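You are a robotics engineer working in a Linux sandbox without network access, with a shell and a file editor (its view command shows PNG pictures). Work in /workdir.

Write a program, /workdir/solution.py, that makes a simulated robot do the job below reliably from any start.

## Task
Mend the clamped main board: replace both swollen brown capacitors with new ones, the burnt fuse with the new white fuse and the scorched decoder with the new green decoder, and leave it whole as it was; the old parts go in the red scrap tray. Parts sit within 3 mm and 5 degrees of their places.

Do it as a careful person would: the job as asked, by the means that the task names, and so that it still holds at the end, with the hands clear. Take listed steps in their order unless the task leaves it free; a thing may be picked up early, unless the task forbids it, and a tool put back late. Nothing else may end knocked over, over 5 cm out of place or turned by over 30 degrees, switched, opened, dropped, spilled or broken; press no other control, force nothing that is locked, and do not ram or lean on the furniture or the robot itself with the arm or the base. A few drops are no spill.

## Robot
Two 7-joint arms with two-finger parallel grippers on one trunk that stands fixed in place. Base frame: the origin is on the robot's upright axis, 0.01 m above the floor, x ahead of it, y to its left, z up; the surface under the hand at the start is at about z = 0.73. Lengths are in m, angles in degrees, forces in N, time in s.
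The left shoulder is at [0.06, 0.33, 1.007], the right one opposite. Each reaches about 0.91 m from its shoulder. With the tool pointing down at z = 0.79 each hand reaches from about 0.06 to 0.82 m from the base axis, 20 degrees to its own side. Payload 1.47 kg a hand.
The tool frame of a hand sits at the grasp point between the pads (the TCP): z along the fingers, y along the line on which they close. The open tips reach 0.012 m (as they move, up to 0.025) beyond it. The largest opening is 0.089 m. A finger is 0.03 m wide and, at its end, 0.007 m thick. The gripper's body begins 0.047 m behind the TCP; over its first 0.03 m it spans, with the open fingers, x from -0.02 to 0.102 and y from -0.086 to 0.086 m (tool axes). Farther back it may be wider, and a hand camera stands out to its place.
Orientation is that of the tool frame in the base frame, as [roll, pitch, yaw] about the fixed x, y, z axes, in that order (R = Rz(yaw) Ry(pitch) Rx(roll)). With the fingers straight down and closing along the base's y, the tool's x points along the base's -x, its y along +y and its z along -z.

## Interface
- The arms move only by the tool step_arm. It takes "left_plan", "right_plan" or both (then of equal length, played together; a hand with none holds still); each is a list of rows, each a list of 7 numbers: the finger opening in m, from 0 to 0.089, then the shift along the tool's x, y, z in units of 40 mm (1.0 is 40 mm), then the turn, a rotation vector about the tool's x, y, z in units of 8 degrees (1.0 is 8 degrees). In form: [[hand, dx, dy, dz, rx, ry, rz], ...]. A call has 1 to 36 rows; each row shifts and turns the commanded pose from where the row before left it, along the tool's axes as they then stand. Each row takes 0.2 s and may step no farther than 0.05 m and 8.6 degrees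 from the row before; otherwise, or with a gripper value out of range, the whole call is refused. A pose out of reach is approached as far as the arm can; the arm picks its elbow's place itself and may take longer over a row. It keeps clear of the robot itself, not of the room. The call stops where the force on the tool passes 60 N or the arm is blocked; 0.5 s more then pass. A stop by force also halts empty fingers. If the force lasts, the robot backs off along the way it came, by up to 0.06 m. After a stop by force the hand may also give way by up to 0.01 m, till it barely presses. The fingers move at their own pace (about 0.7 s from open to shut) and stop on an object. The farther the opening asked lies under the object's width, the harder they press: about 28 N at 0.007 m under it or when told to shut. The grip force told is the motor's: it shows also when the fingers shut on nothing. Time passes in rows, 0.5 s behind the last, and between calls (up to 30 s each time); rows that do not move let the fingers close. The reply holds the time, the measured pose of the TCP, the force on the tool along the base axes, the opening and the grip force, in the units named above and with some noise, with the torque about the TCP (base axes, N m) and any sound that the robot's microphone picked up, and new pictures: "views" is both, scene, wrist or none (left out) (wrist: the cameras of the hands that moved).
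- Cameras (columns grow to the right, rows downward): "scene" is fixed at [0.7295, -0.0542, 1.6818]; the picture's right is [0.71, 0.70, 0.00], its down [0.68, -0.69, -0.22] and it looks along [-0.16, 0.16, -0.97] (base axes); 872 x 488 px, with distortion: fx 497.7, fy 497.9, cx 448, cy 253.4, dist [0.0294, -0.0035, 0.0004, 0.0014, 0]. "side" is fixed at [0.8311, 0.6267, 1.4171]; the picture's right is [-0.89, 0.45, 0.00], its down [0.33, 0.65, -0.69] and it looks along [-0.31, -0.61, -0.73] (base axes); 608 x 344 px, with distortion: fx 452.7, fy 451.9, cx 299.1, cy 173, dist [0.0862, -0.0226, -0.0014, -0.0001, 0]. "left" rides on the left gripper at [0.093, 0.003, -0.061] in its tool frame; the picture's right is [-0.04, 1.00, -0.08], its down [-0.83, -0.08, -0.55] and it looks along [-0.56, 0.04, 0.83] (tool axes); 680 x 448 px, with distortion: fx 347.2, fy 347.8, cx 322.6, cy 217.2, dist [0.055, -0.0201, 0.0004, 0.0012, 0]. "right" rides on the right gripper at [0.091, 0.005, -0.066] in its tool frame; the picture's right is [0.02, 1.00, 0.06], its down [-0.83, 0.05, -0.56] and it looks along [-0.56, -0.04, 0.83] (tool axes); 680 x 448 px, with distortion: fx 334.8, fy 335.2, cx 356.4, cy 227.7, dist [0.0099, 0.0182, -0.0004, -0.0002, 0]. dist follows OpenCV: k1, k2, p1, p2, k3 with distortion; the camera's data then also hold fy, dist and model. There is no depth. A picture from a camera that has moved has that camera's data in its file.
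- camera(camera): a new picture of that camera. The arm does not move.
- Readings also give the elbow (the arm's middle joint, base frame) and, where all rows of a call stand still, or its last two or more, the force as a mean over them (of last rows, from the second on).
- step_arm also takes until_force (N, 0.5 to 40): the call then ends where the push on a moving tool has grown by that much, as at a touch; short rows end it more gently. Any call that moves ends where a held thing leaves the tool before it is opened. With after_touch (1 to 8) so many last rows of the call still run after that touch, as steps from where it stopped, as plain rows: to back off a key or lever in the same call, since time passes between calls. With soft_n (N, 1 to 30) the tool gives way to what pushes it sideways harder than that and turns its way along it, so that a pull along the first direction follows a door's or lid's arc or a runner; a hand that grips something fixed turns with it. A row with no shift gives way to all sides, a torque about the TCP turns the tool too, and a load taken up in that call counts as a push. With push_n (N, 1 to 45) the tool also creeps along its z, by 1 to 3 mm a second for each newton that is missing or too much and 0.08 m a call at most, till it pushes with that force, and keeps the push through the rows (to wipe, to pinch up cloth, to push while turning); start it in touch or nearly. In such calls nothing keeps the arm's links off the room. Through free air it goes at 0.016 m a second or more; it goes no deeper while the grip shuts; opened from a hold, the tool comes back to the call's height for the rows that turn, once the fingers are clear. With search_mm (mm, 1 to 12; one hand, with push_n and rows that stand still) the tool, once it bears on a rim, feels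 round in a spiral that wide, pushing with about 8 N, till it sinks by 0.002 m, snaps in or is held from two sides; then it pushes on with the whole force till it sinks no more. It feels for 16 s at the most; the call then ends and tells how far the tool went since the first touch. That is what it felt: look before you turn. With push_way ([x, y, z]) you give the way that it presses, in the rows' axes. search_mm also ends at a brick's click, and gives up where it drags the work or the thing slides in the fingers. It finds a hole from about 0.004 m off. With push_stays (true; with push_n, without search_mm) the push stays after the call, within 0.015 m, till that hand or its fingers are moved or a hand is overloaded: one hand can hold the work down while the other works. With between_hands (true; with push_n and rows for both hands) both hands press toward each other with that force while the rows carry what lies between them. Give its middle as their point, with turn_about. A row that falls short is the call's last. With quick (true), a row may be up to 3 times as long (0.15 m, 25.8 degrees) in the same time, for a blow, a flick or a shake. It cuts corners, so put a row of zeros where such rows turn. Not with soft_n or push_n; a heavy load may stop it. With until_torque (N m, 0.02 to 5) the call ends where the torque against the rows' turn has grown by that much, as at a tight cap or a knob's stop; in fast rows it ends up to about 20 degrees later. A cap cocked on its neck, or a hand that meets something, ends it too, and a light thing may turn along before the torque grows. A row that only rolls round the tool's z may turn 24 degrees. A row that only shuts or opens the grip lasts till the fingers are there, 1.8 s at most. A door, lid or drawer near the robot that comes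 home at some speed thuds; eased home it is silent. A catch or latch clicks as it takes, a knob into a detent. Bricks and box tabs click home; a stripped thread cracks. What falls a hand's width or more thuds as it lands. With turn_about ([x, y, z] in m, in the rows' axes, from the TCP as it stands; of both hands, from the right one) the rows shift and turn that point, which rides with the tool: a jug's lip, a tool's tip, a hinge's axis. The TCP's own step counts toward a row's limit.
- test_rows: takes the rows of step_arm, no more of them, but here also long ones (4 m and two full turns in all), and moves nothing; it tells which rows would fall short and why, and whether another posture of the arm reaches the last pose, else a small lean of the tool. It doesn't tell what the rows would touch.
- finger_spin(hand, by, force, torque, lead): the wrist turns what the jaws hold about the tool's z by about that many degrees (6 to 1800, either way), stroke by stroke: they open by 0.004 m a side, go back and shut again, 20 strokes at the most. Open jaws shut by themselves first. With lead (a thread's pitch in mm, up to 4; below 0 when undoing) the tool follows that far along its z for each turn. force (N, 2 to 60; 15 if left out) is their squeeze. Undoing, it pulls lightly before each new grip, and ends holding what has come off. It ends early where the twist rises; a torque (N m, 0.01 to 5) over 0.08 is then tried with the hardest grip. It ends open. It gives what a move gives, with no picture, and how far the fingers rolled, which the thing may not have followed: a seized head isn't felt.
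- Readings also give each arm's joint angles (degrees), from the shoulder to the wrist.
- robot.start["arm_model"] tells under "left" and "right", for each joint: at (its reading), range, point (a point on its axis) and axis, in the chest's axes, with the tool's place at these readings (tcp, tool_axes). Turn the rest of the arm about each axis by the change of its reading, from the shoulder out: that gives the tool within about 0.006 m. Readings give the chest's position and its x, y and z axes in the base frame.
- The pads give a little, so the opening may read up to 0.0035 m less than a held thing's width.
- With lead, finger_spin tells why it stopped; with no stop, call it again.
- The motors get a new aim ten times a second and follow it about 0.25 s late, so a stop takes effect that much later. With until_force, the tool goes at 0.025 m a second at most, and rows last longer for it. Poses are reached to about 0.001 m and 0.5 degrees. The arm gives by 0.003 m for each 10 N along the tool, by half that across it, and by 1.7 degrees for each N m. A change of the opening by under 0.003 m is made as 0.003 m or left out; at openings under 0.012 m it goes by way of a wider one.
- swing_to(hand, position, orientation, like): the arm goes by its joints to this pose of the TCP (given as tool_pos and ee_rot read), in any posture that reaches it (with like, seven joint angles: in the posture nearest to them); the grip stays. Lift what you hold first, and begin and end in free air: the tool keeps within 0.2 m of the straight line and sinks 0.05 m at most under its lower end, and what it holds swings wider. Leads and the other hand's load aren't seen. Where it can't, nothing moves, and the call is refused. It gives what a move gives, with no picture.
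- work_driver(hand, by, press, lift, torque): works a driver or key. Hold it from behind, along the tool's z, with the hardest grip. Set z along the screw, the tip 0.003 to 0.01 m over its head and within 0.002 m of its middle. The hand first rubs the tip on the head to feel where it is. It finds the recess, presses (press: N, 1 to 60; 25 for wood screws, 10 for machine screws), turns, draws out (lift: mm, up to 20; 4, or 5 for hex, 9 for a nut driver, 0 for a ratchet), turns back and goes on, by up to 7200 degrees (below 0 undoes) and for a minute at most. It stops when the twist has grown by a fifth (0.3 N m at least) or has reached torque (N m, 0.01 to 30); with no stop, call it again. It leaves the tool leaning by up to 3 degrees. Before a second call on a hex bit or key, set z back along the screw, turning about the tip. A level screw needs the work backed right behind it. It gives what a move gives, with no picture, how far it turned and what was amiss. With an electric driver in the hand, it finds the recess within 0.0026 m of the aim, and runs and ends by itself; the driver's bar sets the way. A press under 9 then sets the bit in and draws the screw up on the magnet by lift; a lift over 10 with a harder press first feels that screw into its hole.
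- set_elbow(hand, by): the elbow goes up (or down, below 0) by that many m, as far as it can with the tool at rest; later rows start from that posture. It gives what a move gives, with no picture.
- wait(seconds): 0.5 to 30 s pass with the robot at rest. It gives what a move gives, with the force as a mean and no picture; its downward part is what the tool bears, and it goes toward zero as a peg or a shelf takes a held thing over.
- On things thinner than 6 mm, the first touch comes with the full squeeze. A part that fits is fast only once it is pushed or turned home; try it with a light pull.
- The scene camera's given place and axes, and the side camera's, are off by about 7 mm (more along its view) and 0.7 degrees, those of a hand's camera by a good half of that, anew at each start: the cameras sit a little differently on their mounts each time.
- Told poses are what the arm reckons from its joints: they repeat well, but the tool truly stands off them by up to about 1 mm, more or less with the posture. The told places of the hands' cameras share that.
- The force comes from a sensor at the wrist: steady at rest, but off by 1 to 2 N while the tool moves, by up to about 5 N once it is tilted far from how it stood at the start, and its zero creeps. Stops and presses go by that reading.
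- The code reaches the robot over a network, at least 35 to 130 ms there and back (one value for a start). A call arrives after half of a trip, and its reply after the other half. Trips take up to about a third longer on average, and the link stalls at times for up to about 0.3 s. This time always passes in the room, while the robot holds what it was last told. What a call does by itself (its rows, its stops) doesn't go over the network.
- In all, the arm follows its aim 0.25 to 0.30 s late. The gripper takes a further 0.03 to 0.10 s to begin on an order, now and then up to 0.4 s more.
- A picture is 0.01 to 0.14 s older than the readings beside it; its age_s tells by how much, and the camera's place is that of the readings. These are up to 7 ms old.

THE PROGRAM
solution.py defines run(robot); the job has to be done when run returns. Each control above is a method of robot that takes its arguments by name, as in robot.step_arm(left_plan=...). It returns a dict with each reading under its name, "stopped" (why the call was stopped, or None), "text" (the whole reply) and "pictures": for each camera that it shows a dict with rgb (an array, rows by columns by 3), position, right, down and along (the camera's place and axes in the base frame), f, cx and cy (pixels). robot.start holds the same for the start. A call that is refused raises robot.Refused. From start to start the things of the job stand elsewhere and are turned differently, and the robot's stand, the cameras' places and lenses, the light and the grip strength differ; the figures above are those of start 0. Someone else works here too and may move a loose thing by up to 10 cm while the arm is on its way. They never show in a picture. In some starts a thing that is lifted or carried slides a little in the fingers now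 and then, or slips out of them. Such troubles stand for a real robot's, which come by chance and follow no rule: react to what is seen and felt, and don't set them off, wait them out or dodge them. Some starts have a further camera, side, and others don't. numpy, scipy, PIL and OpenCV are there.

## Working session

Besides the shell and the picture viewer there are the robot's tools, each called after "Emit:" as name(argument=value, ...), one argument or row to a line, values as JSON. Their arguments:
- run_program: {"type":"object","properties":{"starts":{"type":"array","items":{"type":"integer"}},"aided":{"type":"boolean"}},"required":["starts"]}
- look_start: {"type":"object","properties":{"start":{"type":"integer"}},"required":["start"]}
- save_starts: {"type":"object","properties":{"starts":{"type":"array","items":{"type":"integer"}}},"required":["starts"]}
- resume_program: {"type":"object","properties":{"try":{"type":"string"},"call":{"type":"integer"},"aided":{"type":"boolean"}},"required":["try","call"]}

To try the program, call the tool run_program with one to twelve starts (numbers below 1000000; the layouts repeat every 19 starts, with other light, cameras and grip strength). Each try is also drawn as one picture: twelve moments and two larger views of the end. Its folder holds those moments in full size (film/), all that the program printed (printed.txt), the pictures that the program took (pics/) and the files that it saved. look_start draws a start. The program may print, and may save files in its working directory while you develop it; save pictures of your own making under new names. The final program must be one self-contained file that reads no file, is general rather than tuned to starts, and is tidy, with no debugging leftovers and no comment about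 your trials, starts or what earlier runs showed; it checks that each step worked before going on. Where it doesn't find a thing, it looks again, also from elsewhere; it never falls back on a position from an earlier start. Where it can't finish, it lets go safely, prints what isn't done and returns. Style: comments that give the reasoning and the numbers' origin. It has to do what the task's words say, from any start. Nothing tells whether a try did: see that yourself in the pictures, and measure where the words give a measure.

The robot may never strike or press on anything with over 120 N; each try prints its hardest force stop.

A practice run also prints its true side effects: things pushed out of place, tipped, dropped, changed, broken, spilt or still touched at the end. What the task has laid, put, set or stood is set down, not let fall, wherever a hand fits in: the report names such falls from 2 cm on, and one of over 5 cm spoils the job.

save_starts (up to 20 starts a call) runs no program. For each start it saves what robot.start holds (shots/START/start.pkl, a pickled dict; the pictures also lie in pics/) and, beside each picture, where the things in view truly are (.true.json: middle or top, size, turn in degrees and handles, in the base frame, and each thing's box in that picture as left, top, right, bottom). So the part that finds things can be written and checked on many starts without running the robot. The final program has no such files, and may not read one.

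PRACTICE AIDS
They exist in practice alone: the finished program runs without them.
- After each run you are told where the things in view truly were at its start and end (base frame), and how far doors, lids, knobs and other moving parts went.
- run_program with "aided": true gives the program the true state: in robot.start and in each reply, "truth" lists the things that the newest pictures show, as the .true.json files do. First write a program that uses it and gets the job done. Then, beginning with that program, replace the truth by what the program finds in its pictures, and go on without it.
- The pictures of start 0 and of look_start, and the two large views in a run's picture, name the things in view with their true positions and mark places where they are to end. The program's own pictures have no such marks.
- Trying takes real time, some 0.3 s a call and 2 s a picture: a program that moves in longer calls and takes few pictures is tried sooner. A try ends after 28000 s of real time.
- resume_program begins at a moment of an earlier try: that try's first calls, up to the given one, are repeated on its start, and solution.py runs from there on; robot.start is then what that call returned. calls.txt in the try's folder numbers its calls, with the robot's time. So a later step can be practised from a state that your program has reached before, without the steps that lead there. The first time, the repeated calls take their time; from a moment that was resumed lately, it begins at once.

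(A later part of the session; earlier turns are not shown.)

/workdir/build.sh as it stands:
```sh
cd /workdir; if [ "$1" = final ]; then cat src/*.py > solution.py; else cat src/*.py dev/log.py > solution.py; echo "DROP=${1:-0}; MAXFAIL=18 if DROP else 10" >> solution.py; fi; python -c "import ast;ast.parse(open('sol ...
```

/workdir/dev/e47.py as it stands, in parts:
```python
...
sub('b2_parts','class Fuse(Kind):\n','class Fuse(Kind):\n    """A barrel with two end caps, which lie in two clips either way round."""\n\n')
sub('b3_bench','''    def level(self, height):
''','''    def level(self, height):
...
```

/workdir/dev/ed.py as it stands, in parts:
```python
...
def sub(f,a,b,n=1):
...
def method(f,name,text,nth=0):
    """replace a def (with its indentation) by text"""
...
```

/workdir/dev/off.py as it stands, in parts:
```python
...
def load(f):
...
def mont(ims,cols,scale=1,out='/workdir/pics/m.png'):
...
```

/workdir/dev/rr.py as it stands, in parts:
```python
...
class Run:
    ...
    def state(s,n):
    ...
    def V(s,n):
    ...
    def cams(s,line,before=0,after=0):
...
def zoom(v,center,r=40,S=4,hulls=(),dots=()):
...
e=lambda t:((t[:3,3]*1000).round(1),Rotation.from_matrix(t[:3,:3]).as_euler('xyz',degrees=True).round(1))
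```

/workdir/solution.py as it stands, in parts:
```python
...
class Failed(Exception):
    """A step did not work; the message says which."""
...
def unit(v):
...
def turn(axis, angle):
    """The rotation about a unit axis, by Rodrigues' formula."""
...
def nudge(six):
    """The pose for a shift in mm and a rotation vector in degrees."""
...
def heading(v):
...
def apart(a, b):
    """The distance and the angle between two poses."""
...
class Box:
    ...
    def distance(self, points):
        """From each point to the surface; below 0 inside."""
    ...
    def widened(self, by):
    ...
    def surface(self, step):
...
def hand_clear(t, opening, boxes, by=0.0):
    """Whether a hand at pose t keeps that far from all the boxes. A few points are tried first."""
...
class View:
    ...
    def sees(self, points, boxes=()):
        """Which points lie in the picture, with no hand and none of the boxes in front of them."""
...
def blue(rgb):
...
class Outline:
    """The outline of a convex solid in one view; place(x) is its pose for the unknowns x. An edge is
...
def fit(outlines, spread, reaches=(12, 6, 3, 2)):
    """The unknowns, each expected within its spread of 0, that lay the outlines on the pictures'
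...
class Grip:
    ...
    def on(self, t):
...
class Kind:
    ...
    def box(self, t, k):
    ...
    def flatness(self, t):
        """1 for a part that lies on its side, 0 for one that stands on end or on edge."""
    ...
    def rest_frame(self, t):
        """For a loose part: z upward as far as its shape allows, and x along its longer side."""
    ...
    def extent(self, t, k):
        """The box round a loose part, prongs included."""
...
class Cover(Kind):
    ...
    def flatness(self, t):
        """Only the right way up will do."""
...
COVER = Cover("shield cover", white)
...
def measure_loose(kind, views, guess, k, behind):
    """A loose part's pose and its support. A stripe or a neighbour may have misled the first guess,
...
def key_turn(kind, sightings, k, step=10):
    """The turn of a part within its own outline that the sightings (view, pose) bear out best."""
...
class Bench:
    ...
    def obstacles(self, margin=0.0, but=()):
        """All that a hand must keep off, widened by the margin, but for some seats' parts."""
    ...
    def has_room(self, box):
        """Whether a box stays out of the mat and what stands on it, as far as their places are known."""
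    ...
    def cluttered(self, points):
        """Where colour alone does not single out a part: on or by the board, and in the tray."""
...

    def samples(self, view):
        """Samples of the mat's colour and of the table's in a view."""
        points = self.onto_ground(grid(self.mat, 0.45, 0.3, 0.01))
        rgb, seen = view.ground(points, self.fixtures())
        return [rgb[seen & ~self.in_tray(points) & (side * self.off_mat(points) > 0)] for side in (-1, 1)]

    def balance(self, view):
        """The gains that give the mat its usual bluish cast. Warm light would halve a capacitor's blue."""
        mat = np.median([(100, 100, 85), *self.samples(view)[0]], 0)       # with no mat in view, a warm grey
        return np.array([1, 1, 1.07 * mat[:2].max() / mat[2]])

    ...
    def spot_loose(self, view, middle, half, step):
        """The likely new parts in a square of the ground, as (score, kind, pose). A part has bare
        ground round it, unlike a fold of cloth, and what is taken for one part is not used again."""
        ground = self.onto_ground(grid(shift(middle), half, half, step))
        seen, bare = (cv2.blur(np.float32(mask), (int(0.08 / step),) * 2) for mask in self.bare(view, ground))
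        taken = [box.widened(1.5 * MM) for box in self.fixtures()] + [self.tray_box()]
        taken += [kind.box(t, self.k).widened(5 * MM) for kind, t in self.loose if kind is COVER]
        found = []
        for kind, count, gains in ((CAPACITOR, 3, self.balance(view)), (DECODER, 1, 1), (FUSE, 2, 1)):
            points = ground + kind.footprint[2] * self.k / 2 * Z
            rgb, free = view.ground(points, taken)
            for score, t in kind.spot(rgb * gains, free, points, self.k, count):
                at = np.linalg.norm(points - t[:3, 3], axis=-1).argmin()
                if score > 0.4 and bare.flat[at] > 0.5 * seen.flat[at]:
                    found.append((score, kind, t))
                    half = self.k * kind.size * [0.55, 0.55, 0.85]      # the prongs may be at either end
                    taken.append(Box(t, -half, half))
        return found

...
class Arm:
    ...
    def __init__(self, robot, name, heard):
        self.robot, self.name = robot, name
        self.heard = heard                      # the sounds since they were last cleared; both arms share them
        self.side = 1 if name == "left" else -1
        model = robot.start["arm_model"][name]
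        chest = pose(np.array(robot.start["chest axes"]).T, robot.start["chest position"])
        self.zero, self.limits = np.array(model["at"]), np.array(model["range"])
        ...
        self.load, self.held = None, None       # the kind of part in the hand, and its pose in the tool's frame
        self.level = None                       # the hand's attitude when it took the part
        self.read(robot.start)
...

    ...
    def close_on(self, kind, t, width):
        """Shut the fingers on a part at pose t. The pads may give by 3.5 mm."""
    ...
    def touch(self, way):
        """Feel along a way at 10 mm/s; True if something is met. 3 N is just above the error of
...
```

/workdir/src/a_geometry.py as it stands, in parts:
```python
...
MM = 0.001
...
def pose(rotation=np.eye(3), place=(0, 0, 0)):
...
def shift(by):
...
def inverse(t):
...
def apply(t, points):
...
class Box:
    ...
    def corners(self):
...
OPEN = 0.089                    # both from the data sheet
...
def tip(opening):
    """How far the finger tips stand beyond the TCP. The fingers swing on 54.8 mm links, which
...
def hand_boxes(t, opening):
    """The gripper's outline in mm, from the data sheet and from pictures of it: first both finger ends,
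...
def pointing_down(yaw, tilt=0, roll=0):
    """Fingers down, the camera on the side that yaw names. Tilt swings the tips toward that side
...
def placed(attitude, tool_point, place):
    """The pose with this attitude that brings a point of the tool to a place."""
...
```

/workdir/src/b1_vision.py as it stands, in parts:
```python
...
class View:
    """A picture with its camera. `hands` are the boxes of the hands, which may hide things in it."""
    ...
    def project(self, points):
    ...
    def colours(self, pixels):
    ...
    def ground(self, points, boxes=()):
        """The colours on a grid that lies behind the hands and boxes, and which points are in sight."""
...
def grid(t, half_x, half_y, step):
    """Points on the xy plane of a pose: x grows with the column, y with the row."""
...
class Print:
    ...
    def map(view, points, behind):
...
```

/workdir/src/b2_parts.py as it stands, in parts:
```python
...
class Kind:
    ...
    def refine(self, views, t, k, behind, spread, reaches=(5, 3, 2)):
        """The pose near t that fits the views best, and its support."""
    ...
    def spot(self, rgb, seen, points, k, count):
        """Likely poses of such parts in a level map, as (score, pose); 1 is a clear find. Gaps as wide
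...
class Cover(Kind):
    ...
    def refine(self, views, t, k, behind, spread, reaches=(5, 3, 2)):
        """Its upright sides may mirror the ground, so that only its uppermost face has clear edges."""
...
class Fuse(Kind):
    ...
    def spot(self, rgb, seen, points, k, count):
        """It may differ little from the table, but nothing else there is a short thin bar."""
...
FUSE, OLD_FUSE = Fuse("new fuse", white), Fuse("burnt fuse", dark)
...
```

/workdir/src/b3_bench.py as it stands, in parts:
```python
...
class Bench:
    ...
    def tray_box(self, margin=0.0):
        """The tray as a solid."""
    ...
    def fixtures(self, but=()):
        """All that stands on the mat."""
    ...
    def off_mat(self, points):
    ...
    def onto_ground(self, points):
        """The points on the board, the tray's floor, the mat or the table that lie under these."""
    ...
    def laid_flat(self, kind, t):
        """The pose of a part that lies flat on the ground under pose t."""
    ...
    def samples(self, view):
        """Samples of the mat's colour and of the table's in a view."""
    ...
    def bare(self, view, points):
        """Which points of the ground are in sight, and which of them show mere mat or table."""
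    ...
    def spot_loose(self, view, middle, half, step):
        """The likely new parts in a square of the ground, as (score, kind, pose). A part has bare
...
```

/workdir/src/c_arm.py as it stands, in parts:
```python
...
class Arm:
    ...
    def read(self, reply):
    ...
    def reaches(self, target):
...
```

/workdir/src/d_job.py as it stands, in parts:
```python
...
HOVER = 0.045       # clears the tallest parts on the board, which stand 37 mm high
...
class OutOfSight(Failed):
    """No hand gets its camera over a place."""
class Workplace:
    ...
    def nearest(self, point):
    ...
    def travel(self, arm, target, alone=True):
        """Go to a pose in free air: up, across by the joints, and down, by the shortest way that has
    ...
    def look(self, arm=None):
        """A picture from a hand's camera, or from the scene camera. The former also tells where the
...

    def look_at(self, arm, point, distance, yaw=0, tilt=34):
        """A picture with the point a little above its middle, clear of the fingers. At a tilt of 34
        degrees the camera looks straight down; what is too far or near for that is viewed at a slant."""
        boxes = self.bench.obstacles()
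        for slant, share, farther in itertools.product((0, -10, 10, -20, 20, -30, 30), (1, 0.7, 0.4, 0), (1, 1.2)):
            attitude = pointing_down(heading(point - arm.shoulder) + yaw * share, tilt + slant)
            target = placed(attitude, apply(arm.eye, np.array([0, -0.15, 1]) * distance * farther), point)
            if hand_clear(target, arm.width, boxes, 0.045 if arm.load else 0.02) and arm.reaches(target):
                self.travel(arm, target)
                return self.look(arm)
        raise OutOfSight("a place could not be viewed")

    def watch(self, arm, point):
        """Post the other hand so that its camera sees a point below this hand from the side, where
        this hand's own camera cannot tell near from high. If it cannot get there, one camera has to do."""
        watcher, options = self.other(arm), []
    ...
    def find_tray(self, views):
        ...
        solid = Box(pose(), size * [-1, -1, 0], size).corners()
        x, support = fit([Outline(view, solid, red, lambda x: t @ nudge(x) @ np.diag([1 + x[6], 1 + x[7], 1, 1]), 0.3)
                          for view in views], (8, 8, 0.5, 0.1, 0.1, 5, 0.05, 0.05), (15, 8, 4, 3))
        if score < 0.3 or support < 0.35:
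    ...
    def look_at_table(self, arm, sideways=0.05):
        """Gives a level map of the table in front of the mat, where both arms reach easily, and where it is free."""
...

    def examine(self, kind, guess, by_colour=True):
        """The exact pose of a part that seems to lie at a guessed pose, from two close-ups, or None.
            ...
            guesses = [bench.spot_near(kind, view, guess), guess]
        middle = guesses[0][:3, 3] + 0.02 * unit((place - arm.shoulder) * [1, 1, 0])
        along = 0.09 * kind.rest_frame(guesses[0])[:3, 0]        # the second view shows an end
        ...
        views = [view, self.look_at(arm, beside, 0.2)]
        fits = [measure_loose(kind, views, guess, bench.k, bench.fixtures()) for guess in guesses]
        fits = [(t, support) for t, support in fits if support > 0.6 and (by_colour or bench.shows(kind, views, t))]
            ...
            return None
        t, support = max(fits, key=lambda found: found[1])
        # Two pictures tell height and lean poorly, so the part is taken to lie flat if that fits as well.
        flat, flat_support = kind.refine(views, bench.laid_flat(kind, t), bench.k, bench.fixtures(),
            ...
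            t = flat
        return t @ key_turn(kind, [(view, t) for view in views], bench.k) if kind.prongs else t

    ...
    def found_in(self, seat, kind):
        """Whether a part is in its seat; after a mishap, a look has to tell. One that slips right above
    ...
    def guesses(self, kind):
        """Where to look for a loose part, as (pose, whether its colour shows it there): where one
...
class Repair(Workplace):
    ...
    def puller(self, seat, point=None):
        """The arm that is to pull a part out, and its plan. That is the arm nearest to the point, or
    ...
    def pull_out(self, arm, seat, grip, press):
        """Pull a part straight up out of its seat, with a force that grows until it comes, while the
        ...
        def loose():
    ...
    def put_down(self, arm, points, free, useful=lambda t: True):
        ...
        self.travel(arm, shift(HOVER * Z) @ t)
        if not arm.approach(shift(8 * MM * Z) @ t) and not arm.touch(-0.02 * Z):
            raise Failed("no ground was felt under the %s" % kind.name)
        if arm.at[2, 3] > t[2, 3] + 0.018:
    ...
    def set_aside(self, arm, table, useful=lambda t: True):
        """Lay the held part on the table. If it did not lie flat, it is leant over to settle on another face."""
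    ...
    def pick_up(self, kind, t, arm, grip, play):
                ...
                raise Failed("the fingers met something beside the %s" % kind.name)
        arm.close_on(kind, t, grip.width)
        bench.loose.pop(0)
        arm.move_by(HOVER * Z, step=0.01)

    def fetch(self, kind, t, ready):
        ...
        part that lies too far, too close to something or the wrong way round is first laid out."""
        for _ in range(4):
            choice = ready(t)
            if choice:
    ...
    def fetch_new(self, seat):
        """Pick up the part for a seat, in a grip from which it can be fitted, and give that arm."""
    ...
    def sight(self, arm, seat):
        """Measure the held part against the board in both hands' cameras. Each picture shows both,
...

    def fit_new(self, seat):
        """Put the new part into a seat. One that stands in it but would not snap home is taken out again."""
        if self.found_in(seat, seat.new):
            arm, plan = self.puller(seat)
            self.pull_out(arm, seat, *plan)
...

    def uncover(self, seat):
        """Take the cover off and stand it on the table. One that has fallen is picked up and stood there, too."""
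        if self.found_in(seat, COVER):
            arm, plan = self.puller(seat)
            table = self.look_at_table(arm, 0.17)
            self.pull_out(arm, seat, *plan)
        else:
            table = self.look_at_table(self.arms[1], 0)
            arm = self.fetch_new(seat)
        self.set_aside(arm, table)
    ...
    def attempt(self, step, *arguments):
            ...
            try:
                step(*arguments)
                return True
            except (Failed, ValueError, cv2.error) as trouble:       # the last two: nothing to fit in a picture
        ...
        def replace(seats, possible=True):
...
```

```bash
cd /workdir/dev && cat > q3.py <<'EOF'
from rr import *
r=Run('034_start133'); vs=[r.V(374),r.V(376)]; B=r.B; k=B.k
t=pose(Rotation.from_euler('xyz',[1,18,133],degrees=True).as_matrix(),np.array([561.9,364,742.8])*MM)
flat,s=FUSE.refine(vs,B.laid_flat(FUSE,t),k,B.fixtures(),(2,2,.02,.02,.02,4)); print(e(flat),s)
f2,s=FUSE.refine(vs,B.laid_flat(FUSE,t),k,B.fixtures(),(2,2,2,.02,.02,4)); print(e(f2),s)
for v in vs: f3,s=FUSE.refine([v],B.laid_flat(FUSE,t),k,B.fixtures(),(2,2,.02,.02,.02,4)); print(e(f3),s)
print(B.off_mat(t[:3,3]),k)
mont([zoom(v,t[:3,3],36,5,hs) for v in vs for hs in([],[apply(t,FUSE.body*k),apply(t,FUSE.barrel*k)],[apply(flat,FUSE.body*k),apply(flat,FUSE.barrel*k)])],3)
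EOF
python q3.py
```

```text
(array([561.9, 364.3, 739.7]), array([  0. ,  -0. , 134.9])) 0.6886969113051181
(array([561.8, 364.1, 742.3]), array([  0. ,   0. , 134.7])) 0.8054131296283338
(array([562. , 364. , 739.7]), array([  0.,  -0., 134.])) 0.7759113848654708
(array([561.1, 365.4, 739.7]), array([ -0.,   0., 135.])) 0.9999999999999996
-0.008235758007681449 1.258147549062952
```

View /workdir/pics/m.png

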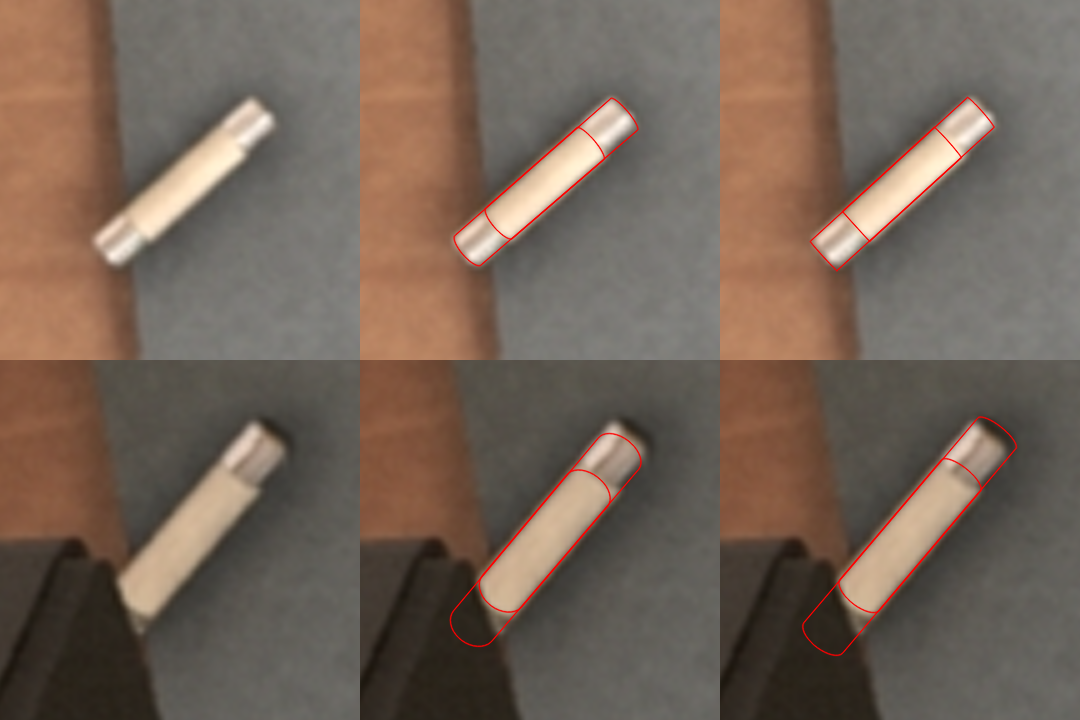

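```bash
cd /workdir/dev && python v2.py 033_start133 2.5 64 4 605,90,760 620 625 627 633 && cp ../pics/m.png ../pics/m1.png && python - <<'EOF'
import cv2,glob,numpy as np
a=cv2.imread('/workdir/pics/m1.png')
ims=[cv2.resize(cv2.imread(glob.glob('/workdir/runs/033_start133/pics/%d_*.png'%n)[0]),(426,281),interpolation=cv2.INTER_AREA) for n in(647,663,671,705,689,786)]
b=np.vstack([np.hstack(ims[:3]),np.hstack(ims[3:])])
cv2.imwrite('/workdir/pics/m.png',np.vstack([a[:,:1278],b]))
EOF
```

```text
(no output)
```

View /workdir/pics/m.png

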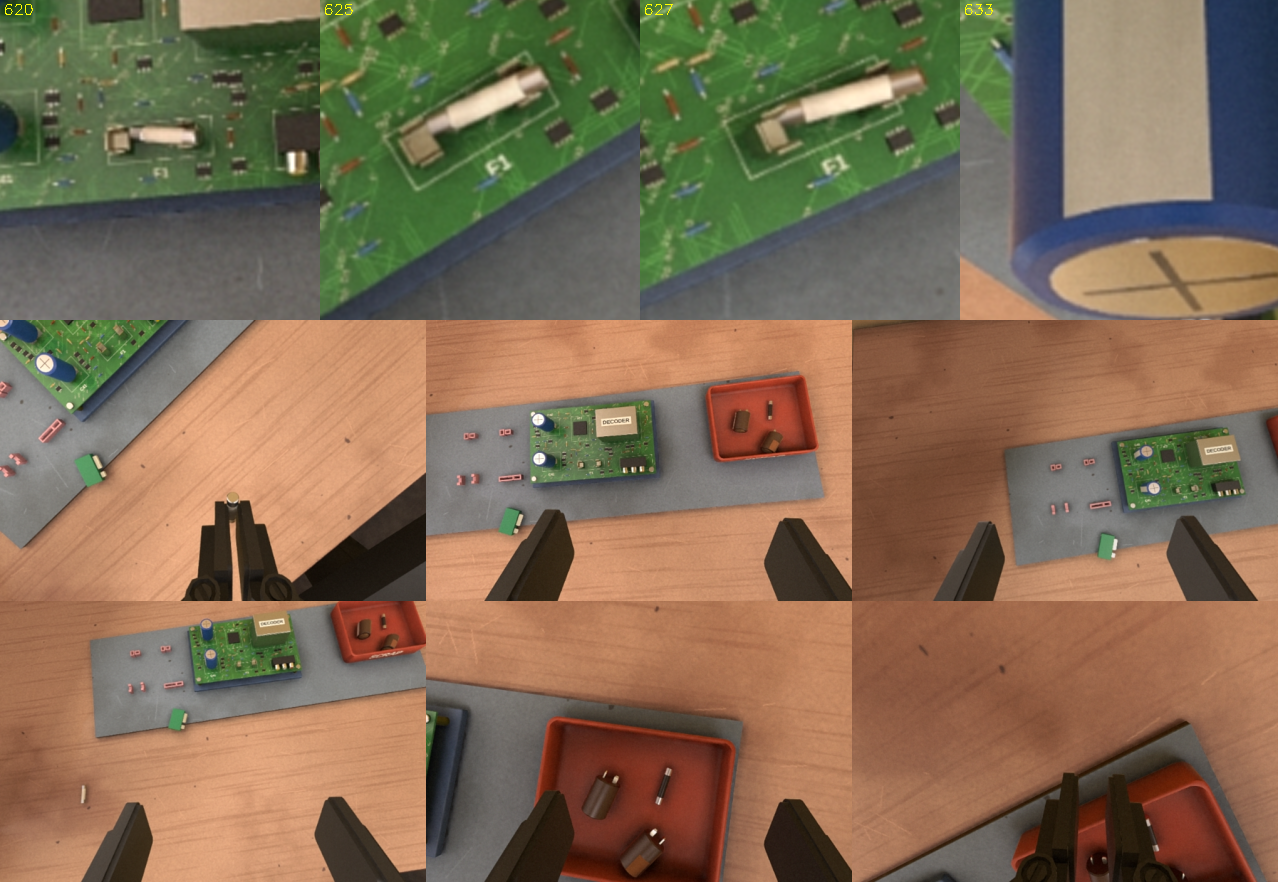

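```bash
cd /workdir/dev && cat > q4.py <<'EOF'
from rr import *
r=Run('034_start133'); r.V(374); B=r.B; k=B.k
def V33(n,run='033_start133'):
    f=glob.glob('/workdir/runs/%s/pics/%d_*.png'%(run,n))[0]; p=json.load(open(f[:-3]+'json')); p['rgb']=cv2.imread(f)[:,:,::-1]; a=r.J.arms['right' in f]
    at=View(p).t@inverse(a.eye); v=View(p,hand_boxes(at,OPEN)[:-2],a.eye_correction); v.raw=p['rgb']; return v
if __name__=='__main__':
  for n in(705,843):
    v=V33(n); mid=v.t[:3,3]+.35*v.t[:3,2]
    print(mid,[(round(s,2),kk.name,e(t)[0]) for s,kk,t in B.spot_loose(v,mid,.33,.0014)])
    c=np.array([.399,.38,.733]); print(v.project(c),v.colours(v.project(c+np.outer([-.02,-.012,0,.012,.02],X))).round(),[np.median(s,0) for s in B.samples(v)])
    pts=B.onto_ground(grid(shift(c),.04,.04,.0014))+.003*Z; rgb,seen=v.ground(pts); print([(round(s,2),e(t)) for s,t in FUSE.spot(rgb,seen,pts,k,1)], B.bare(v,pts)[1].mean())
  mont([zoom(v,c,25,6),cv2.resize(rgb,(300,300))],2)
EOF
python q4.py
```

```text
[0.48 0.14 0.75] [(np.float64(1.51), 'new decoder', array([528.5, 216.4, 740.7])), (np.float32(2.21), 'new fuse', array([398.3, 383. , 732. ]))]
[133.67 307.37] [[147.  99.  77.]
 [186. 163. 141.]
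 [208. 177. 143.]
 [167. 138. 110.]
 [154. 105.  79.]] [array([128.21, 126.86, 122.4 ], dtype=float32), array([194.79, 139.21, 102.72], dtype=float32)]
[(np.float32(2.21), (array([399. , 382.8, 732.2]), array([0., 0., 0.])))] 0.9784544671071531
[0.48 0.14 0.75] [(np.float64(1.5), 'new decoder', array([528.1, 215.8, 740.7])), (np.float32(2.22), 'new fuse', array([397.9, 382.4, 732. ]))]
[132.46 308.7 ] [[155. 106.  82.]
 [216. 190. 164.]
 [211. 179. 144.]
 [180. 149. 119.]
 [163. 111.  83.]] [array([138.97, 137.49, 132.68], dtype=float32), array([210.29, 150.44, 111.2 ], dtype=float32)]
[(np.float32(2.22), (array([399. , 382.8, 732.2]), array([0., 0., 0.])))] 0.9775926457914392
```

View /workdir/pics/m.png

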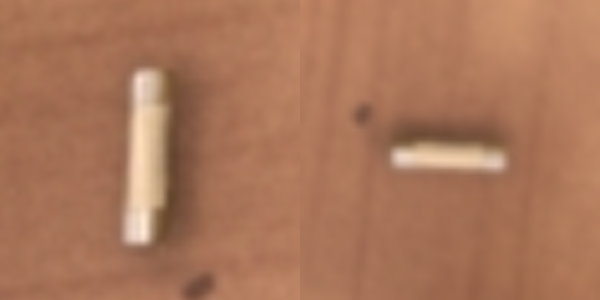

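```bash
cd /workdir/dev && cat > q5.py <<'EOF'
from rr import *
r=Run('034_start133'); r.V(374); B=r.B; J=r.J
J.travel=lambda *a,**k:None; J.look=lambda *a:None
for x in np.arange(.28,.95,.04):
    s=''
    for y in np.arange(.7,-.01,-.05):
        p=B.onto_ground(np.array([x,y,0]))
        try: J.look_at(J.nearest(p),p,.2); c='L'
        except OutOfSight: c='.'
        a=J.nearest(p)
        g=any(a.reaches(placed(pointing_down(yaw,tilt),tip(0)*Z,p+h*Z)) for yaw in(0,90,180,270) for tilt in(0,20,40,-20) for h in(.045,))
        s+=c+('g ' if g else '. ')
    print('%.2f'%x,s)
EOF
python q5.py; python - <<'EOF'
import glob,re,collections
out=collections.defaultdict(list)
for d in sorted(glob.glob('/workdir/runs/0[23]*')):
    try: L=open(d+'/log.txt').read().split('\n')
    except: continue
    if any('DROP' in l for l in L): continue
    for i,l in enumerate(L):
        if '>> set_in' in l and 'fuse' in l:
            n=0;res='?'
            for x in L[i+1:]:
                if 'TOUCH' in x: n+=1
                if 'snap' in x and x[0]!='#': res+='snap';break
                if '>> press_home' in x: res+='top'; n-=1
                elif 'FAILED' in x: res+='fail';break
                elif '>>' in x: break
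            out[n,res].append(d[-12:].replace('_start','/').lstrip('s/'))
for k in sorted(out): print(k,len(out[k]),out[k][-8:] if len(out[k])<12 else '')
EOF
```

```text
0.28 Lg Lg Lg .g .g .g .. .. .. .g .g .g .g Lg Lg 
0.32 Lg Lg Lg .g .g .g .g .g .g .g .g .g Lg Lg Lg 
0.36 Lg Lg Lg Lg .g .g .g .g .g .g .g Lg Lg Lg Lg 
0.40 Lg Lg Lg Lg Lg Lg Lg .g .g Lg Lg Lg Lg Lg Lg 
0.44 Lg Lg Lg Lg Lg Lg Lg Lg Lg Lg Lg Lg Lg Lg Lg 
0.48 Lg Lg Lg Lg Lg Lg Lg Lg Lg Lg Lg Lg Lg Lg Lg 
0.52 Lg Lg Lg Lg Lg Lg Lg Lg Lg Lg Lg Lg Lg Lg Lg 
0.56 Lg Lg Lg Lg Lg Lg Lg Lg Lg Lg Lg Lg Lg Lg Lg 
0.60 Lg Lg Lg Lg Lg Lg Lg Lg Lg Lg Lg Lg Lg Lg Lg 
0.64 Lg Lg Lg Lg Lg Lg Lg Lg Lg Lg Lg Lg Lg Lg Lg 
0.68 Lg Lg Lg Lg Lg Lg Lg Lg Lg Lg Lg Lg Lg Lg Lg 
0.72 Lg Lg Lg Lg Lg Lg Lg Lg Lg Lg Lg Lg Lg Lg Lg 
0.76 Lg Lg Lg Lg Lg Lg Lg Lg Lg Lg Lg Lg Lg Lg Lg 
0.80 Lg Lg Lg Lg Lg Lg Lg Lg Lg Lg Lg Lg Lg Lg Lg 
0.84 L. Lg Lg Lg Lg Lg Lg Lg Lg Lg Lg Lg Lg Lg L. 
0.88 L. L. L. Lg Lg Lg Lg Lg Lg Lg Lg Lg Lg L. L. 
0.92 L. L. L. L. L. L. L. L. L. L. L. L. L. L. L. 
(1, '?snap') 28 
(1, '?topsnap') 4 ['032/127', '032/130', '034/133', '034/137']
(4, '?fail') 1 ['034/133']
```

```bash
cd /workdir/dev && nproc && cat > q6.py <<'EOF'
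from rr import *
import os,re
from multiprocessing import Pool
def job(n):
    cv2.setNumThreads(1); out=[]
    try: r=Run(n)
    except Exception: return out
    if any('DROP' in l for l in r.log): return out
    pk=[i for i,l in enumerate(r.log) if '>> pick_up (new fuse' in l]
    if not pk: return out
    true=np.array(re.findall(r'-?\d+\.\d+',r.log[pk[0]])[:3],float)/1000
    sv=[i for i,l in enumerate(r.log) if l.startswith('# survey')][0]; after=r.cams(sv,0,1)[0]
    calls=[(c,1) for c in r.cams(sv,2,0)]+[(r.cams(i,1,0)[0],0) for i,l in enumerate(r.log[:pk[0]]) if l.startswith('# spot_loose')]
    for c,first in calls:
        v=r.V(c); B=r.B
        if first: r.state(after)
        wide=v.t[2,3]>1.03; mid=v.t[:3,3]+(.35 if wide else .2)*v.t[:3,2]
        mat=np.median([(100,100,85),*B.samples(v)[0]],0)
        for s,kk,t in B.spot_loose(v,mid,*((.33,.0014) if wide else (.13,.001))):
            if kk is FUSE:
                rgb=np.median(v.colours(v.project(apply(t,np.outer(np.linspace(-.006,.006,7),X)))),0)
                out.append((n,c,wide,bool(np.linalg.norm((t[:3,3]-true)[:2])<.012),float(s),float(np.log((rgb[0]+20)/(mat[0]+20))),tuple(np.int32(t[:2,3]*1000).tolist())))
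    return out
names=[os.path.basename(os.path.dirname(f)) for f in sorted(glob.glob('/workdir/runs/0[123][0-9]_*/rec.pkl')) if os.path.isdir(os.path.dirname(f)+'/pics')]
def safe(n):
    try: return job(n)
    except Exception as ex: return []
with Pool(4) as p: R=sum(p.map(safe,names),[])
pickle.dump(R,open('/tmp/fusecand.pkl','wb'))
print(len({x[0] for x in R}),'runs')
print('real',sorted((round(x[4],2),round(x[5],2)) for x in R if x[3]))
print('other',sorted((round(x[4],2),round(x[5],2)) for x in R if not x[3]))
EOF
OMP_NUM_THREADS=1 OPENBLAS_NUM_THREADS=1 timeout 560 python q6.py 2>&1 | tail -5
```

```text
2
0 runs
real []
other []
```

```bash
cd /workdir/dev && sed -i 's/    except Exception as ex: return \[\]/    except Exception as ex: print(n,repr(ex)); return []/' q6.py && OMP_NUM_THREADS=1 OPENBLAS_NUM_THREADS=1 timeout 560 python q6.py 2>&1 | tail -8; grep -n "survey" ../runs/034_start133/log.txt
```

```text
030_start117 TypeError("'NoneType' object is not subscriptable")
030_start118 TypeError("'NoneType' object is not subscriptable")
032_start130 TypeError("'NoneType' object is not subscriptable")
034_start133 TypeError("'NoneType' object is not subscriptable")
034_start137 TypeError("'NoneType' object is not subscriptable")
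0 runs
real []
other []
1:# >> survey ()
59:# survey T([653.0 88.7 761.1] [0.0 0.0 -84.0]) 1.2581 T([638.4 64.8 736.9] [-0.0 0.0 -83.0]) T([691.9 -163.2 737.4] [-0.0 -0.0 97.0])
```

```bash
cd /workdir/dev && sed -i "s/        v=r.V(c); B=r.B/        v=r.V(c); B=r.B; first=B.mat is None/; s/calls=\[(c,1) for c in r.cams(sv,2,0)\]+/calls=/" q6.py && OMP_NUM_THREADS=1 OPENBLAS_NUM_THREADS=1 timeout 560 python q6.py 2>&1 | tail -8
```

```text
39 runs
real [(0.4, 0.55), (0.45, -0.05), (0.5, 0.38), (0.58, 0.59), (0.64, 0.58), (0.69, -0.12), (0.73, 0.49), (0.75, 0.03), (0.75, 0.51), (0.76, 0.53), (0.77, 0.49), (0.82, 0.02), (0.85, 0.55), (0.92, 0.45), (0.97, 0.45), (0.98, 0.57), (1.0, 0.56), (1.02, 0.51), (1.03, 0.59), (1.04, 0.6), (1.05, 0.54), (1.09, 0.52), (1.11, 0.59), (1.11, 0.7), (1.13, 0.56), (1.16, 0.48), (1.17, 0.48), (1.19, 0.59), (1.23, 0.56), (1.23, 0.58), (1.24, 0.64), (1.27, 0.64), (1.28, 0.6), (1.29, 0.56), (1.32, 0.6), (1.34, 0.67), (1.35, 0.54), (1.39, 0.53), (1.41, 0.54), (1.43, 0.58), (1.46, 0.54), (1.47, 0.59), (1.5, 0.52), (1.53, 0.58), (1.54, 0.67), (1.57, 0.52), (1.65, 0.62), (1.66, 0.62), (1.69, 0.56)]
other [(0.4, -0.37), (0.4, -0.37), (0.4, -0.06), (0.41, -0.07), (0.41, 0.45), (0.42, 0.08), (0.43, -0.15), (0.43, 0.13), (0.44, -0.13), (0.44, -0.02), (0.47, -0.04), (0.47, -0.01), (0.48, -0.11), (0.48, 0.52), (0.49, 0.11), (0.51, -0.04), (0.51, 0.04), (0.51, 0.08), (0.52, -0.08), (0.52, 0.72), (0.54, -0.1), (0.57, -0.1), (0.57, 0.01), (0.58, 0.01), (0.58, 0.01), (0.6, -0.1), (0.6, -0.02), (0.6, 0.05), (0.62, -0.02), (0.62, -0.02), (0.63, 0.05), (0.65, -0.03), (0.65, -0.03), (0.67, 0.5), (0.71, 0.49), (0.75, -0.07), (0.94, 0.46), (0.94, 0.46), (0.95, 0.46), (0.98, -0.07), (0.99, 0.45), (1.03, 0.06), (1.29, 0.65), (1.34, 0.68)]
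```

```bash
cd /workdir/dev && cat > q7.py <<'EOF'
from rr import *
R=pickle.load(open('/tmp/fusecand.pkl','rb')); ims=[]
for x in R:
    if x[3] and (x[5]<.3 or x[4]<.6) or not x[3] and (x[5]>.3 and x[4]<.8 or x[5]<.3 and x[4]>.7):
        print(len(ims),x[:4],round(x[4],2),round(x[5],2),x[6]); r=Run(x[0]); v=r.V(x[1]); p=r.B.onto_ground(np.r_[x[6],0]/1000)+.003*Z
        im=zoom(v,p,36,3,dots=[p]); cv2.putText(im,str(len(ims)),(3,14),0,.5,(255,255,0),1); ims.append(im)
mont(ims,5)
EOF
python q7.py
```

```text
0 ('014_start6', 134, np.False_, True) 0.82 0.02 (673, -308)
1 ('014_start6', 146, np.False_, True) 0.75 0.03 (673, -309)
2 ('014_start6', 460, np.False_, True) 0.45 -0.05 (669, -308)
3 ('026_start100', 174, np.False_, False) 0.48 0.52 (533, 109)
4 ('026_start100', 273, np.False_, False) 0.41 0.45 (533, 109)
5 ('026_start104', 136, np.False_, True) 0.58 0.59 (612, 264)
6 ('026_start107', 418, np.False_, False) 1.03 0.06 (751, -352)
7 ('026_start107', 418, np.False_, True) 0.69 -0.12 (749, -309)
8 ('030_start115', 389, np.False_, True) 0.4 0.55 (576, 21)
9 ('030_start119', 129, np.False_, False) 0.75 -0.07 (567, 8)
10 ('030_start119', 224, np.False_, False) 0.67 0.5 (527, 102)
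11 ('030_start119', 326, np.False_, False) 0.71 0.49 (527, 98)
12 ('032_start124', 384, np.False_, False) 0.52 0.72 (620, 247)
13 ('032_start124', 384, np.False_, True) 0.5 0.38 (777, 300)
14 ('032_start129', 273, np.False_, False) 0.98 -0.07 (695, 190)
```

View /workdir/pics/m.png

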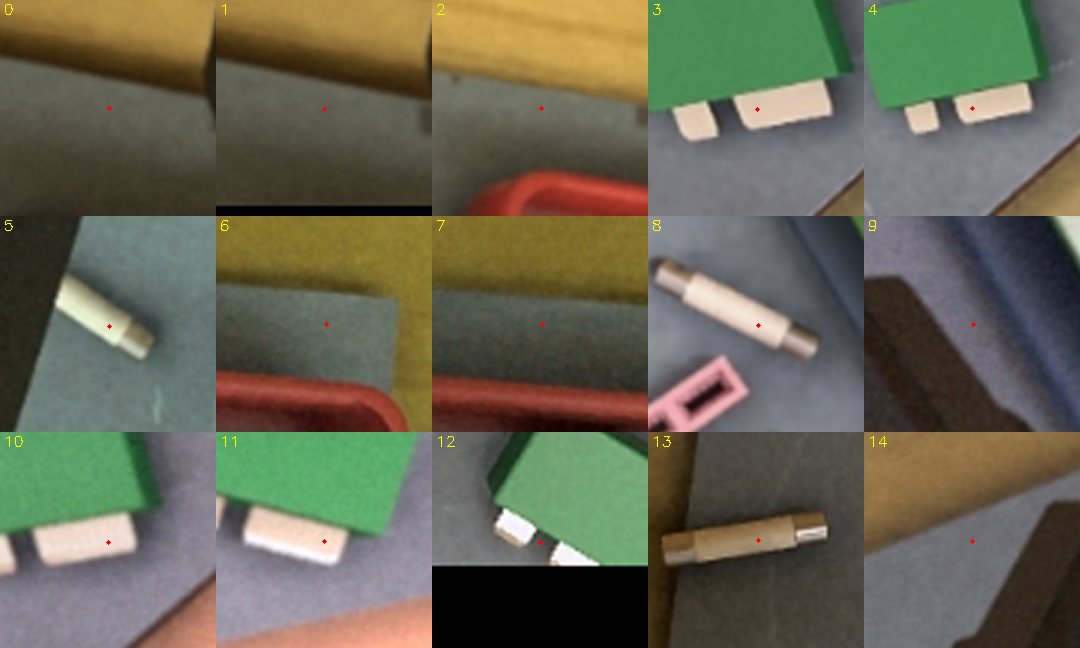

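```bash
cd /workdir && for d in runs/02[6-9]* runs/03[024]*; do [ -f $d/log.txt ] && echo -n "${d#*start}:$(grep 'fit find_tray' $d/log.txt | awk '{printf "%s ", substr($NF,3)}' | cut -d' ' -f1-3)m$(grep 'fit find_mat' $d/log.txt | tail -1| awk '{print substr($NF,3)}') c$(grep 'fit calibrate' $d/log.txt | awk 'NR%3==2{printf "%s,", substr($NF,3)}') | "; done; echo; grep "find_tray" runs/034_start137/log.txt | head -3; ls runs/033_start137/pics | grep png | sed -n 14,34p | tr '\n' ' '
```

```text
100:82 75 81m99 c79,80, | 101:91 81 81m99 c70,82, | 102:84 78 82m98 c80,76, | 103:83 79 68m88 c82,86, | 104:85 77 76m97 c83,77, | 105:48 77 78m91 c84,73, | 106:74 81 81m84 c83,82, | 107:83 67 83m97 c80,79, | 105:64 77 78m91 c80,69, | 106:88 81 81m89 c87,82, | 108:75 86 82m82 c84,77, | 109:79 78 79m88 c82,87, | 105:48 83 77m89 c83,71, | 108:79 82 82m81 c83,76, | 109:75 78 79m85 c82,79, | 110:91 81 81m99 c83,65, | 111:71 81 81m99 c75,71, | 112:70 73 73m98 c69,71, | 113:85 73 67m83 c77,81, | 114:88 74 76m93 c77,79, | 115:65 81 81m96 c77,74, | 116:38 81 81m82 c84,81, | 117:86 81 81m91 c62,71, | 118:46 86 83m92 c81,80, | 119:87 78 80m94 c78,88, | 120:79 81 81m83 c80,89, | 121:59 80 80m94 c82,68, | 122:89 85 89m89 c80,82, | 123:85 78 76m92 c72,75, | 124:82 76 78m88 c74,76, | 125:70 79 83m94 c69,84, | 126:86 81 81m94 c86,81, | 127:49 76 81m93 c81,77, | 128:83 79 79m88 c81,71, | 129:87 82 79m92 c78,80, | 130:84 79 81m87 c82,86, | 133:84 79 79m97 c68,78, | 137:41 82 82m95 c76,82, | 
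#   fit find_tray [6.4 4.3 0.4 0.0 -0.0 1.4 -0.0 -0.0] 0.41
#   fit find_tray [7.7 12.7 0.0 0.0 0.0 1.2 0.0 -0.0] 0.82
#   fit find_tray [8.4 12.2 -0.0 0.0 0.0 1.3 0.0 -0.0] 0.82
037_right.png 042_right.png 047_right.png 050_right.png 053_right.png 055_scene.png 057_left.png 061_left.png 064_left.png 069_left.png 074_left.png 077_left.png 080_left.png 085_right.png 088_right.png 093_right.png 098_right.png 101_right.png 104_right.png 107_right.png 109_right.png 
```

```bash
cd /workdir/dev && cat > q8.py <<'EOF'
from rr import *
ims=[]
for n in('034_start137','030_start116'):
    r=Run(n); sv=[i for i,l in enumerate(r.log) if l.startswith('# survey')][0]
    cs=[c for c in r.cams(sv,8,0) if 1.05<r.V(c).t[2,3]<1.3]; vs=[r.V(c) for c in cs]; a=r.cams(sv,0,4)
    r.state(a[0]); b1=r.B.tray_box(); print(e(r.B.tray),r.B.tray_size*1000); r.state(a[3]); b2=r.B.tray_box(); print(e(r.B.tray),r.B.tray_size*1000)
    ims+=[zoom(v,b2.t[:3,3],110,1.4,[b1.corners()]) if 0 else cv2.resize(zoom(v,b2.t[:3,3],110,2,[b1.corners()]),(310,310),interpolation=cv2.INTER_AREA) for v in vs]
mont(ims,4)
EOF
python q8.py
```

```text
(array([ 645.4, -255.7,  750.9]), array([ 0. , -0. , 91.4])) [63.08 54.36 28.23]
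(array([ 644.9, -254.3,  750.5]), array([ 0. ,  0. , 91.2])) [65.09 54.23 28.23]
(array([ 669.1, -214.5,  747.5]), array([-0. , -0. , 83.8])) [66.84 56.91 27.27]
(array([ 669.2, -214.2,  747. ]), array([ 0. ,  0. , 83.9])) [67.47 56.98 27.27]
```

View /workdir/pics/m.png

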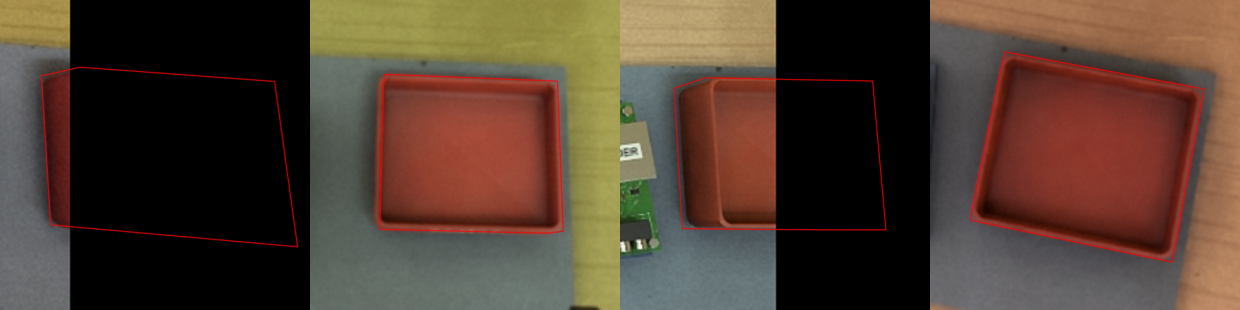

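```bash
cd /workdir/dev && cat > e48.py <<'EOF'
from ed import *
# tray: nearest view only
sub('d_job','''        x, support = fit([Outline(view, solid, red, lambda x: t @ nudge(x) @ np.diag([1 + x[6], 1 + x[7], 1, 1]), 0.3)
                          for view in views], (8, 8, 0.5, 0.1, 0.1, 5, 0.05, 0.05), (15, 8, 4, 3))''',
'''        view = min(views, key=lambda view: apart(view.t, t)[0])      # it tapers, so only from above is it a box
        x, support = fit([Outline(view, solid, red, lambda x: t @ nudge(x) @ np.diag([1 + x[6], 1 + x[7], 1, 1]), 0.3)],
                         (8, 8, 0.5, 0.1, 0.1, 5, 0.05, 0.05), (15, 8, 4, 3))''')
# A
method('d_job','look_at','''
    def look_at(self, arm, point, distance, yaw=0, tilt=34):
        """A picture with the point a little above its middle, clear of the fingers. At a tilt of 34
        degrees the camera looks straight down. What is too far or near for that is viewed at a slant,
        and what lies right under the shoulder with the hand turned round."""
        boxes = self.bench.obstacles()
        for yaws in (yaw * np.array([1, 0.7, 0.4, 0]), (70, -70, 140, -140)):
            for slant, turned, farther in itertools.product((0, -10, 10, -20, 20, -30, 30), yaws, (1, 1.2)):
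                attitude = pointing_down(heading(point - arm.shoulder) + turned, tilt + slant)
                target = placed(attitude, apply(arm.eye, np.array([0, -0.15, 1]) * distance * farther), point)
                if hand_clear(target, arm.width, boxes, 0.045 if arm.load else 0.02) and arm.reaches(target):
                    self.travel(arm, target)
                    return self.look(arm)
        raise OutOfSight("a place could not be viewed")
''')
# B
s=open('/workdir/src/d_job.py').read()
a=s.index('        middle = guesses[0][:3, 3] + 0.02'); b=s.index('        fits = [measure_loose(')
s=s[:a]+'        views = [view, *self.look_along(arm, kind, guesses[0])]\n'+s[b:]
a=s.index('        t, support = max(fits, key=lambda found: found[1])\n        # Two pictures'); b=s.index('        return t @ key_turn(kind, [(view, t) for view in views]')
s=s[:a]+'        t = bench.settled(kind, views, *max(fits, key=lambda found: found[1]))\n'+s[b:]
s=s.replace('''    def examine(self, kind, guess, by_colour=True):''','''    def look_along(self, arm, kind, t):
        """A list with a close-up that shows one end of a part, if one can be had. The end that is easier
        to reach is tried first, and the other if a finger hides some of the part."""
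        middle = t[:3, 3] + 0.02 * unit((t[:3, 3] - arm.shoulder) * [1, 1, 0])
        along, points, views = 0.09 * kind.rest_frame(t)[:3, 0], apply(t, kind.solid * self.bench.k), []
        for end in sorted((along, -along), key=lambda end: abs(np.linalg.norm(middle + end - arm.shoulder) - 0.67)):
            with suppress(OutOfSight):
                views.append(self.look_at(arm, middle + end, 0.2))
                if views[-1].sees(points).all():
                    break
        return sorted(views, key=lambda view: view.sees(points).sum())[-1:]

    def examine(self, kind, guess, by_colour=True):''')
open('/workdir/src/d_job.py','w').write(s)
sub('b3_bench','''    def samples(self, view):''','''    def settled(self, kind, views, t, support):
        """Two pictures tell height and lean poorly. So a part that they show at pose t is taken to lie
        flat if that fits as well, or if it fits fairly and there is nothing near for it to lean on."""
        flat, flat_support = kind.refine(views, self.laid_flat(kind, t), self.k, self.fixtures(),
                                         (2, 2, 0.02, 0.02, 0.02, 4))
        around = kind.extent(flat, self.k).widened(2 * MM).surface(0.005) + 2 * MM * Z
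        alone = not self.cluttered(t[:3, 3]) and all(box.distance(around).min() > 0 for box in self.obstacles())
        if alone and kind.flatness(t) > 0.7 and flat_support > 0.4:
            return flat
        possible = t[2, 3] < flat[2, 3] or self.has_room(kind.box(flat, self.k))
        return flat if possible and flat_support > support - 0.1 else t

    def samples(self, view):''')
# C
sub('d_job','not arm.touch(-0.02 * Z):\n            raise Failed("no ground','not arm.touch(-HOVER * Z):\n            raise Failed("no ground')
sub('d_job','''        arm.close_on(kind, t, grip.width)
        bench.loose.pop(0)''','''        arm.close_on(kind, t, grip.width)
        rest = kind.rest_frame(t)       # if it leant on something, it is not to be put down like that
        arm.level = turn(Z, heading(rest[:3, 0])) @ inverse(rest) @ arm.at
        bench.loose.pop(0)''')
sub('c_arm',"# the hand's attitude when it took the part","# the hand's attitude in which that part is at rest")
# D
sub('d_job','''            try:
                step(*arguments)''','''            try:
                if any(arm.load for arm in self.arms):
                    raise Failed("a hand could not lay down what it holds")
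                step(*arguments)''')
# E
sub('b3_bench','''    def balance(self, view):
        """The gains that give the mat its usual bluish cast. Warm light would halve a capacitor's blue."""
        mat = np.median([(100, 100, 85), *self.samples(view)[0]], 0)       # with no mat in view, a warm grey
''','''    def mat_colour(self, view):
        return np.median([(100, 100, 85), *self.samples(view)[0]], 0)       # with no mat in view, a warm grey

    def balance(self, view):
        """The gains that give the mat its usual bluish cast. Warm light would halve a capacitor's blue."""
        mat = self.mat_colour(view)
''')
sub('b3_bench','(FUSE, 2, 1)):','(FUSE, 4, 1)):')
sub('b3_bench','''                if score > 0.4 and bare.flat''','''                if kind is FUSE and rgb[..., 0].flat[at] < 1.22 * self.mat_colour(view)[0]:
                    score *= 0.35       # likely a narrow strip of mat; in red the fuse is 1.5 times as bright or more
                if score > 0.4 and bare.flat''')
# F, G
method('d_job','uncover','''
    def uncover(self, seat):
        """Take the cover off and stand it on the table. One that has fallen is picked up and stood there, too."""
        if self.found_in(seat, COVER):
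            self.take_off(seat)
        else:
            table = self.look_at_table(self.arms[1], 0)
            self.set_aside(self.fetch_new(seat), table)
''')
sub('d_job','''    def fit_new(self, seat):
        """Put the new part into a seat. One that stands in it but would not snap home is taken out again."""
        if self.found_in(seat, seat.new):
''','''    def take_off(self, seat):
        """Take a part that is still needed out of its seat, and lay it on the table."""
        arm, plan = self.puller(seat)
        table = self.look_at_table(arm, 0.17)
        self.pull_out(arm, seat, *plan)
        self.set_aside(arm, table)

    def fit_new(self, seat):
        """Put the new part into a seat. One that stands in it but would not snap home is taken out again.
        A fuse may lie anywhere along its clips, so it is then laid out to be gripped by its very middle."""
        if self.found_in(seat, seat.new) and seat.new is FUSE:
            self.take_off(seat)
        if seat.holds:
''')
sub('d_job','''        for _ in range(4):
            self.sight(arm, seat)''','''        for _ in range(2 if kind is FUSE else 4):       # each vain push moves a fuse in the fingers' corner
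            self.sight(arm, seat)''')
EOF
python e48.py; cd ..; sh build.sh final; python dev/lint.py | grep -v "no doc"; awk 'length>120' solution.py; grep -n "def examine(" -A28 src/d_job.py; cd dev; python q5.py | head -5
```

```text
unused local edges {'x'}
unused local roll {'k', 't', 'view'}
unused local doubt {'view', 't', 'k'}
stored, never read []
3 blanks at [] trailing 0
364:    def examine(self, kind, guess, by_colour=True):
365-        """The exact pose of a part that seems to lie at a guessed pose, from two close-ups, or None.
366-        It is also found if it has rolled on or has been moved."""
367-        bench, guess = self.bench, self.bench.laid_flat(kind, guess)
368-        place, arm = guess[:3, 3], self.nearest(guess[:3, 3])
369-        if arm.grip < OPEN:
370-            arm.set_grip(OPEN)
371-        view = self.look_at(arm, place, 0.2)
372-        if by_colour:
373-            self.note_loose(view, place, 0.13, 0.001)
374-            guesses = [self.take_note(kind, place, 0.12)]
375-            if guesses[0] is None:
376-                return None
377-        elif kind is COVER:
378-            guesses = [bench.spot_tumbled(view, guess)]
379-        else:
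380-            guesses = [bench.spot_near(kind, view, guess), guess]
381-        views = [view, *self.look_along(arm, kind, guesses[0])]
382-        fits = [measure_loose(kind, views, guess, bench.k, bench.fixtures()) for guess in guesses]
383-        fits = [(t, support) for t, support in fits if support > 0.6 and (by_colour or bench.shows(kind, views, t))]
384-        if not fits:
385-            return None
386-        t = bench.settled(kind, views, *max(fits, key=lambda found: found[1]))
387-        return t @ key_turn(kind, [(view, t) for view in views], bench.k) if kind.prongs else t
388-
389-    def examine_cover(self, guess):
390-        """The pose of the cover near a guessed one, or None. It is known by the print on its top. If
391-        only its outline is found, it has tumbled over: its top faces down, or aside as in the guess."""
392-        bench, lid, t = self.bench, shift(COVER.size[2] / 2 * Z), guess
0.28 Lg Lg Lg Lg Lg Lg L. L. L. Lg Lg Lg Lg Lg Lg 
0.32 Lg Lg Lg Lg Lg Lg Lg Lg Lg Lg Lg Lg Lg Lg Lg 
0.36 Lg Lg Lg Lg Lg Lg Lg Lg Lg Lg Lg Lg Lg Lg Lg 
0.40 Lg Lg Lg Lg Lg Lg Lg Lg Lg Lg Lg Lg Lg Lg Lg 
0.44 Lg Lg Lg Lg Lg Lg Lg Lg Lg Lg Lg Lg Lg Lg Lg 
```

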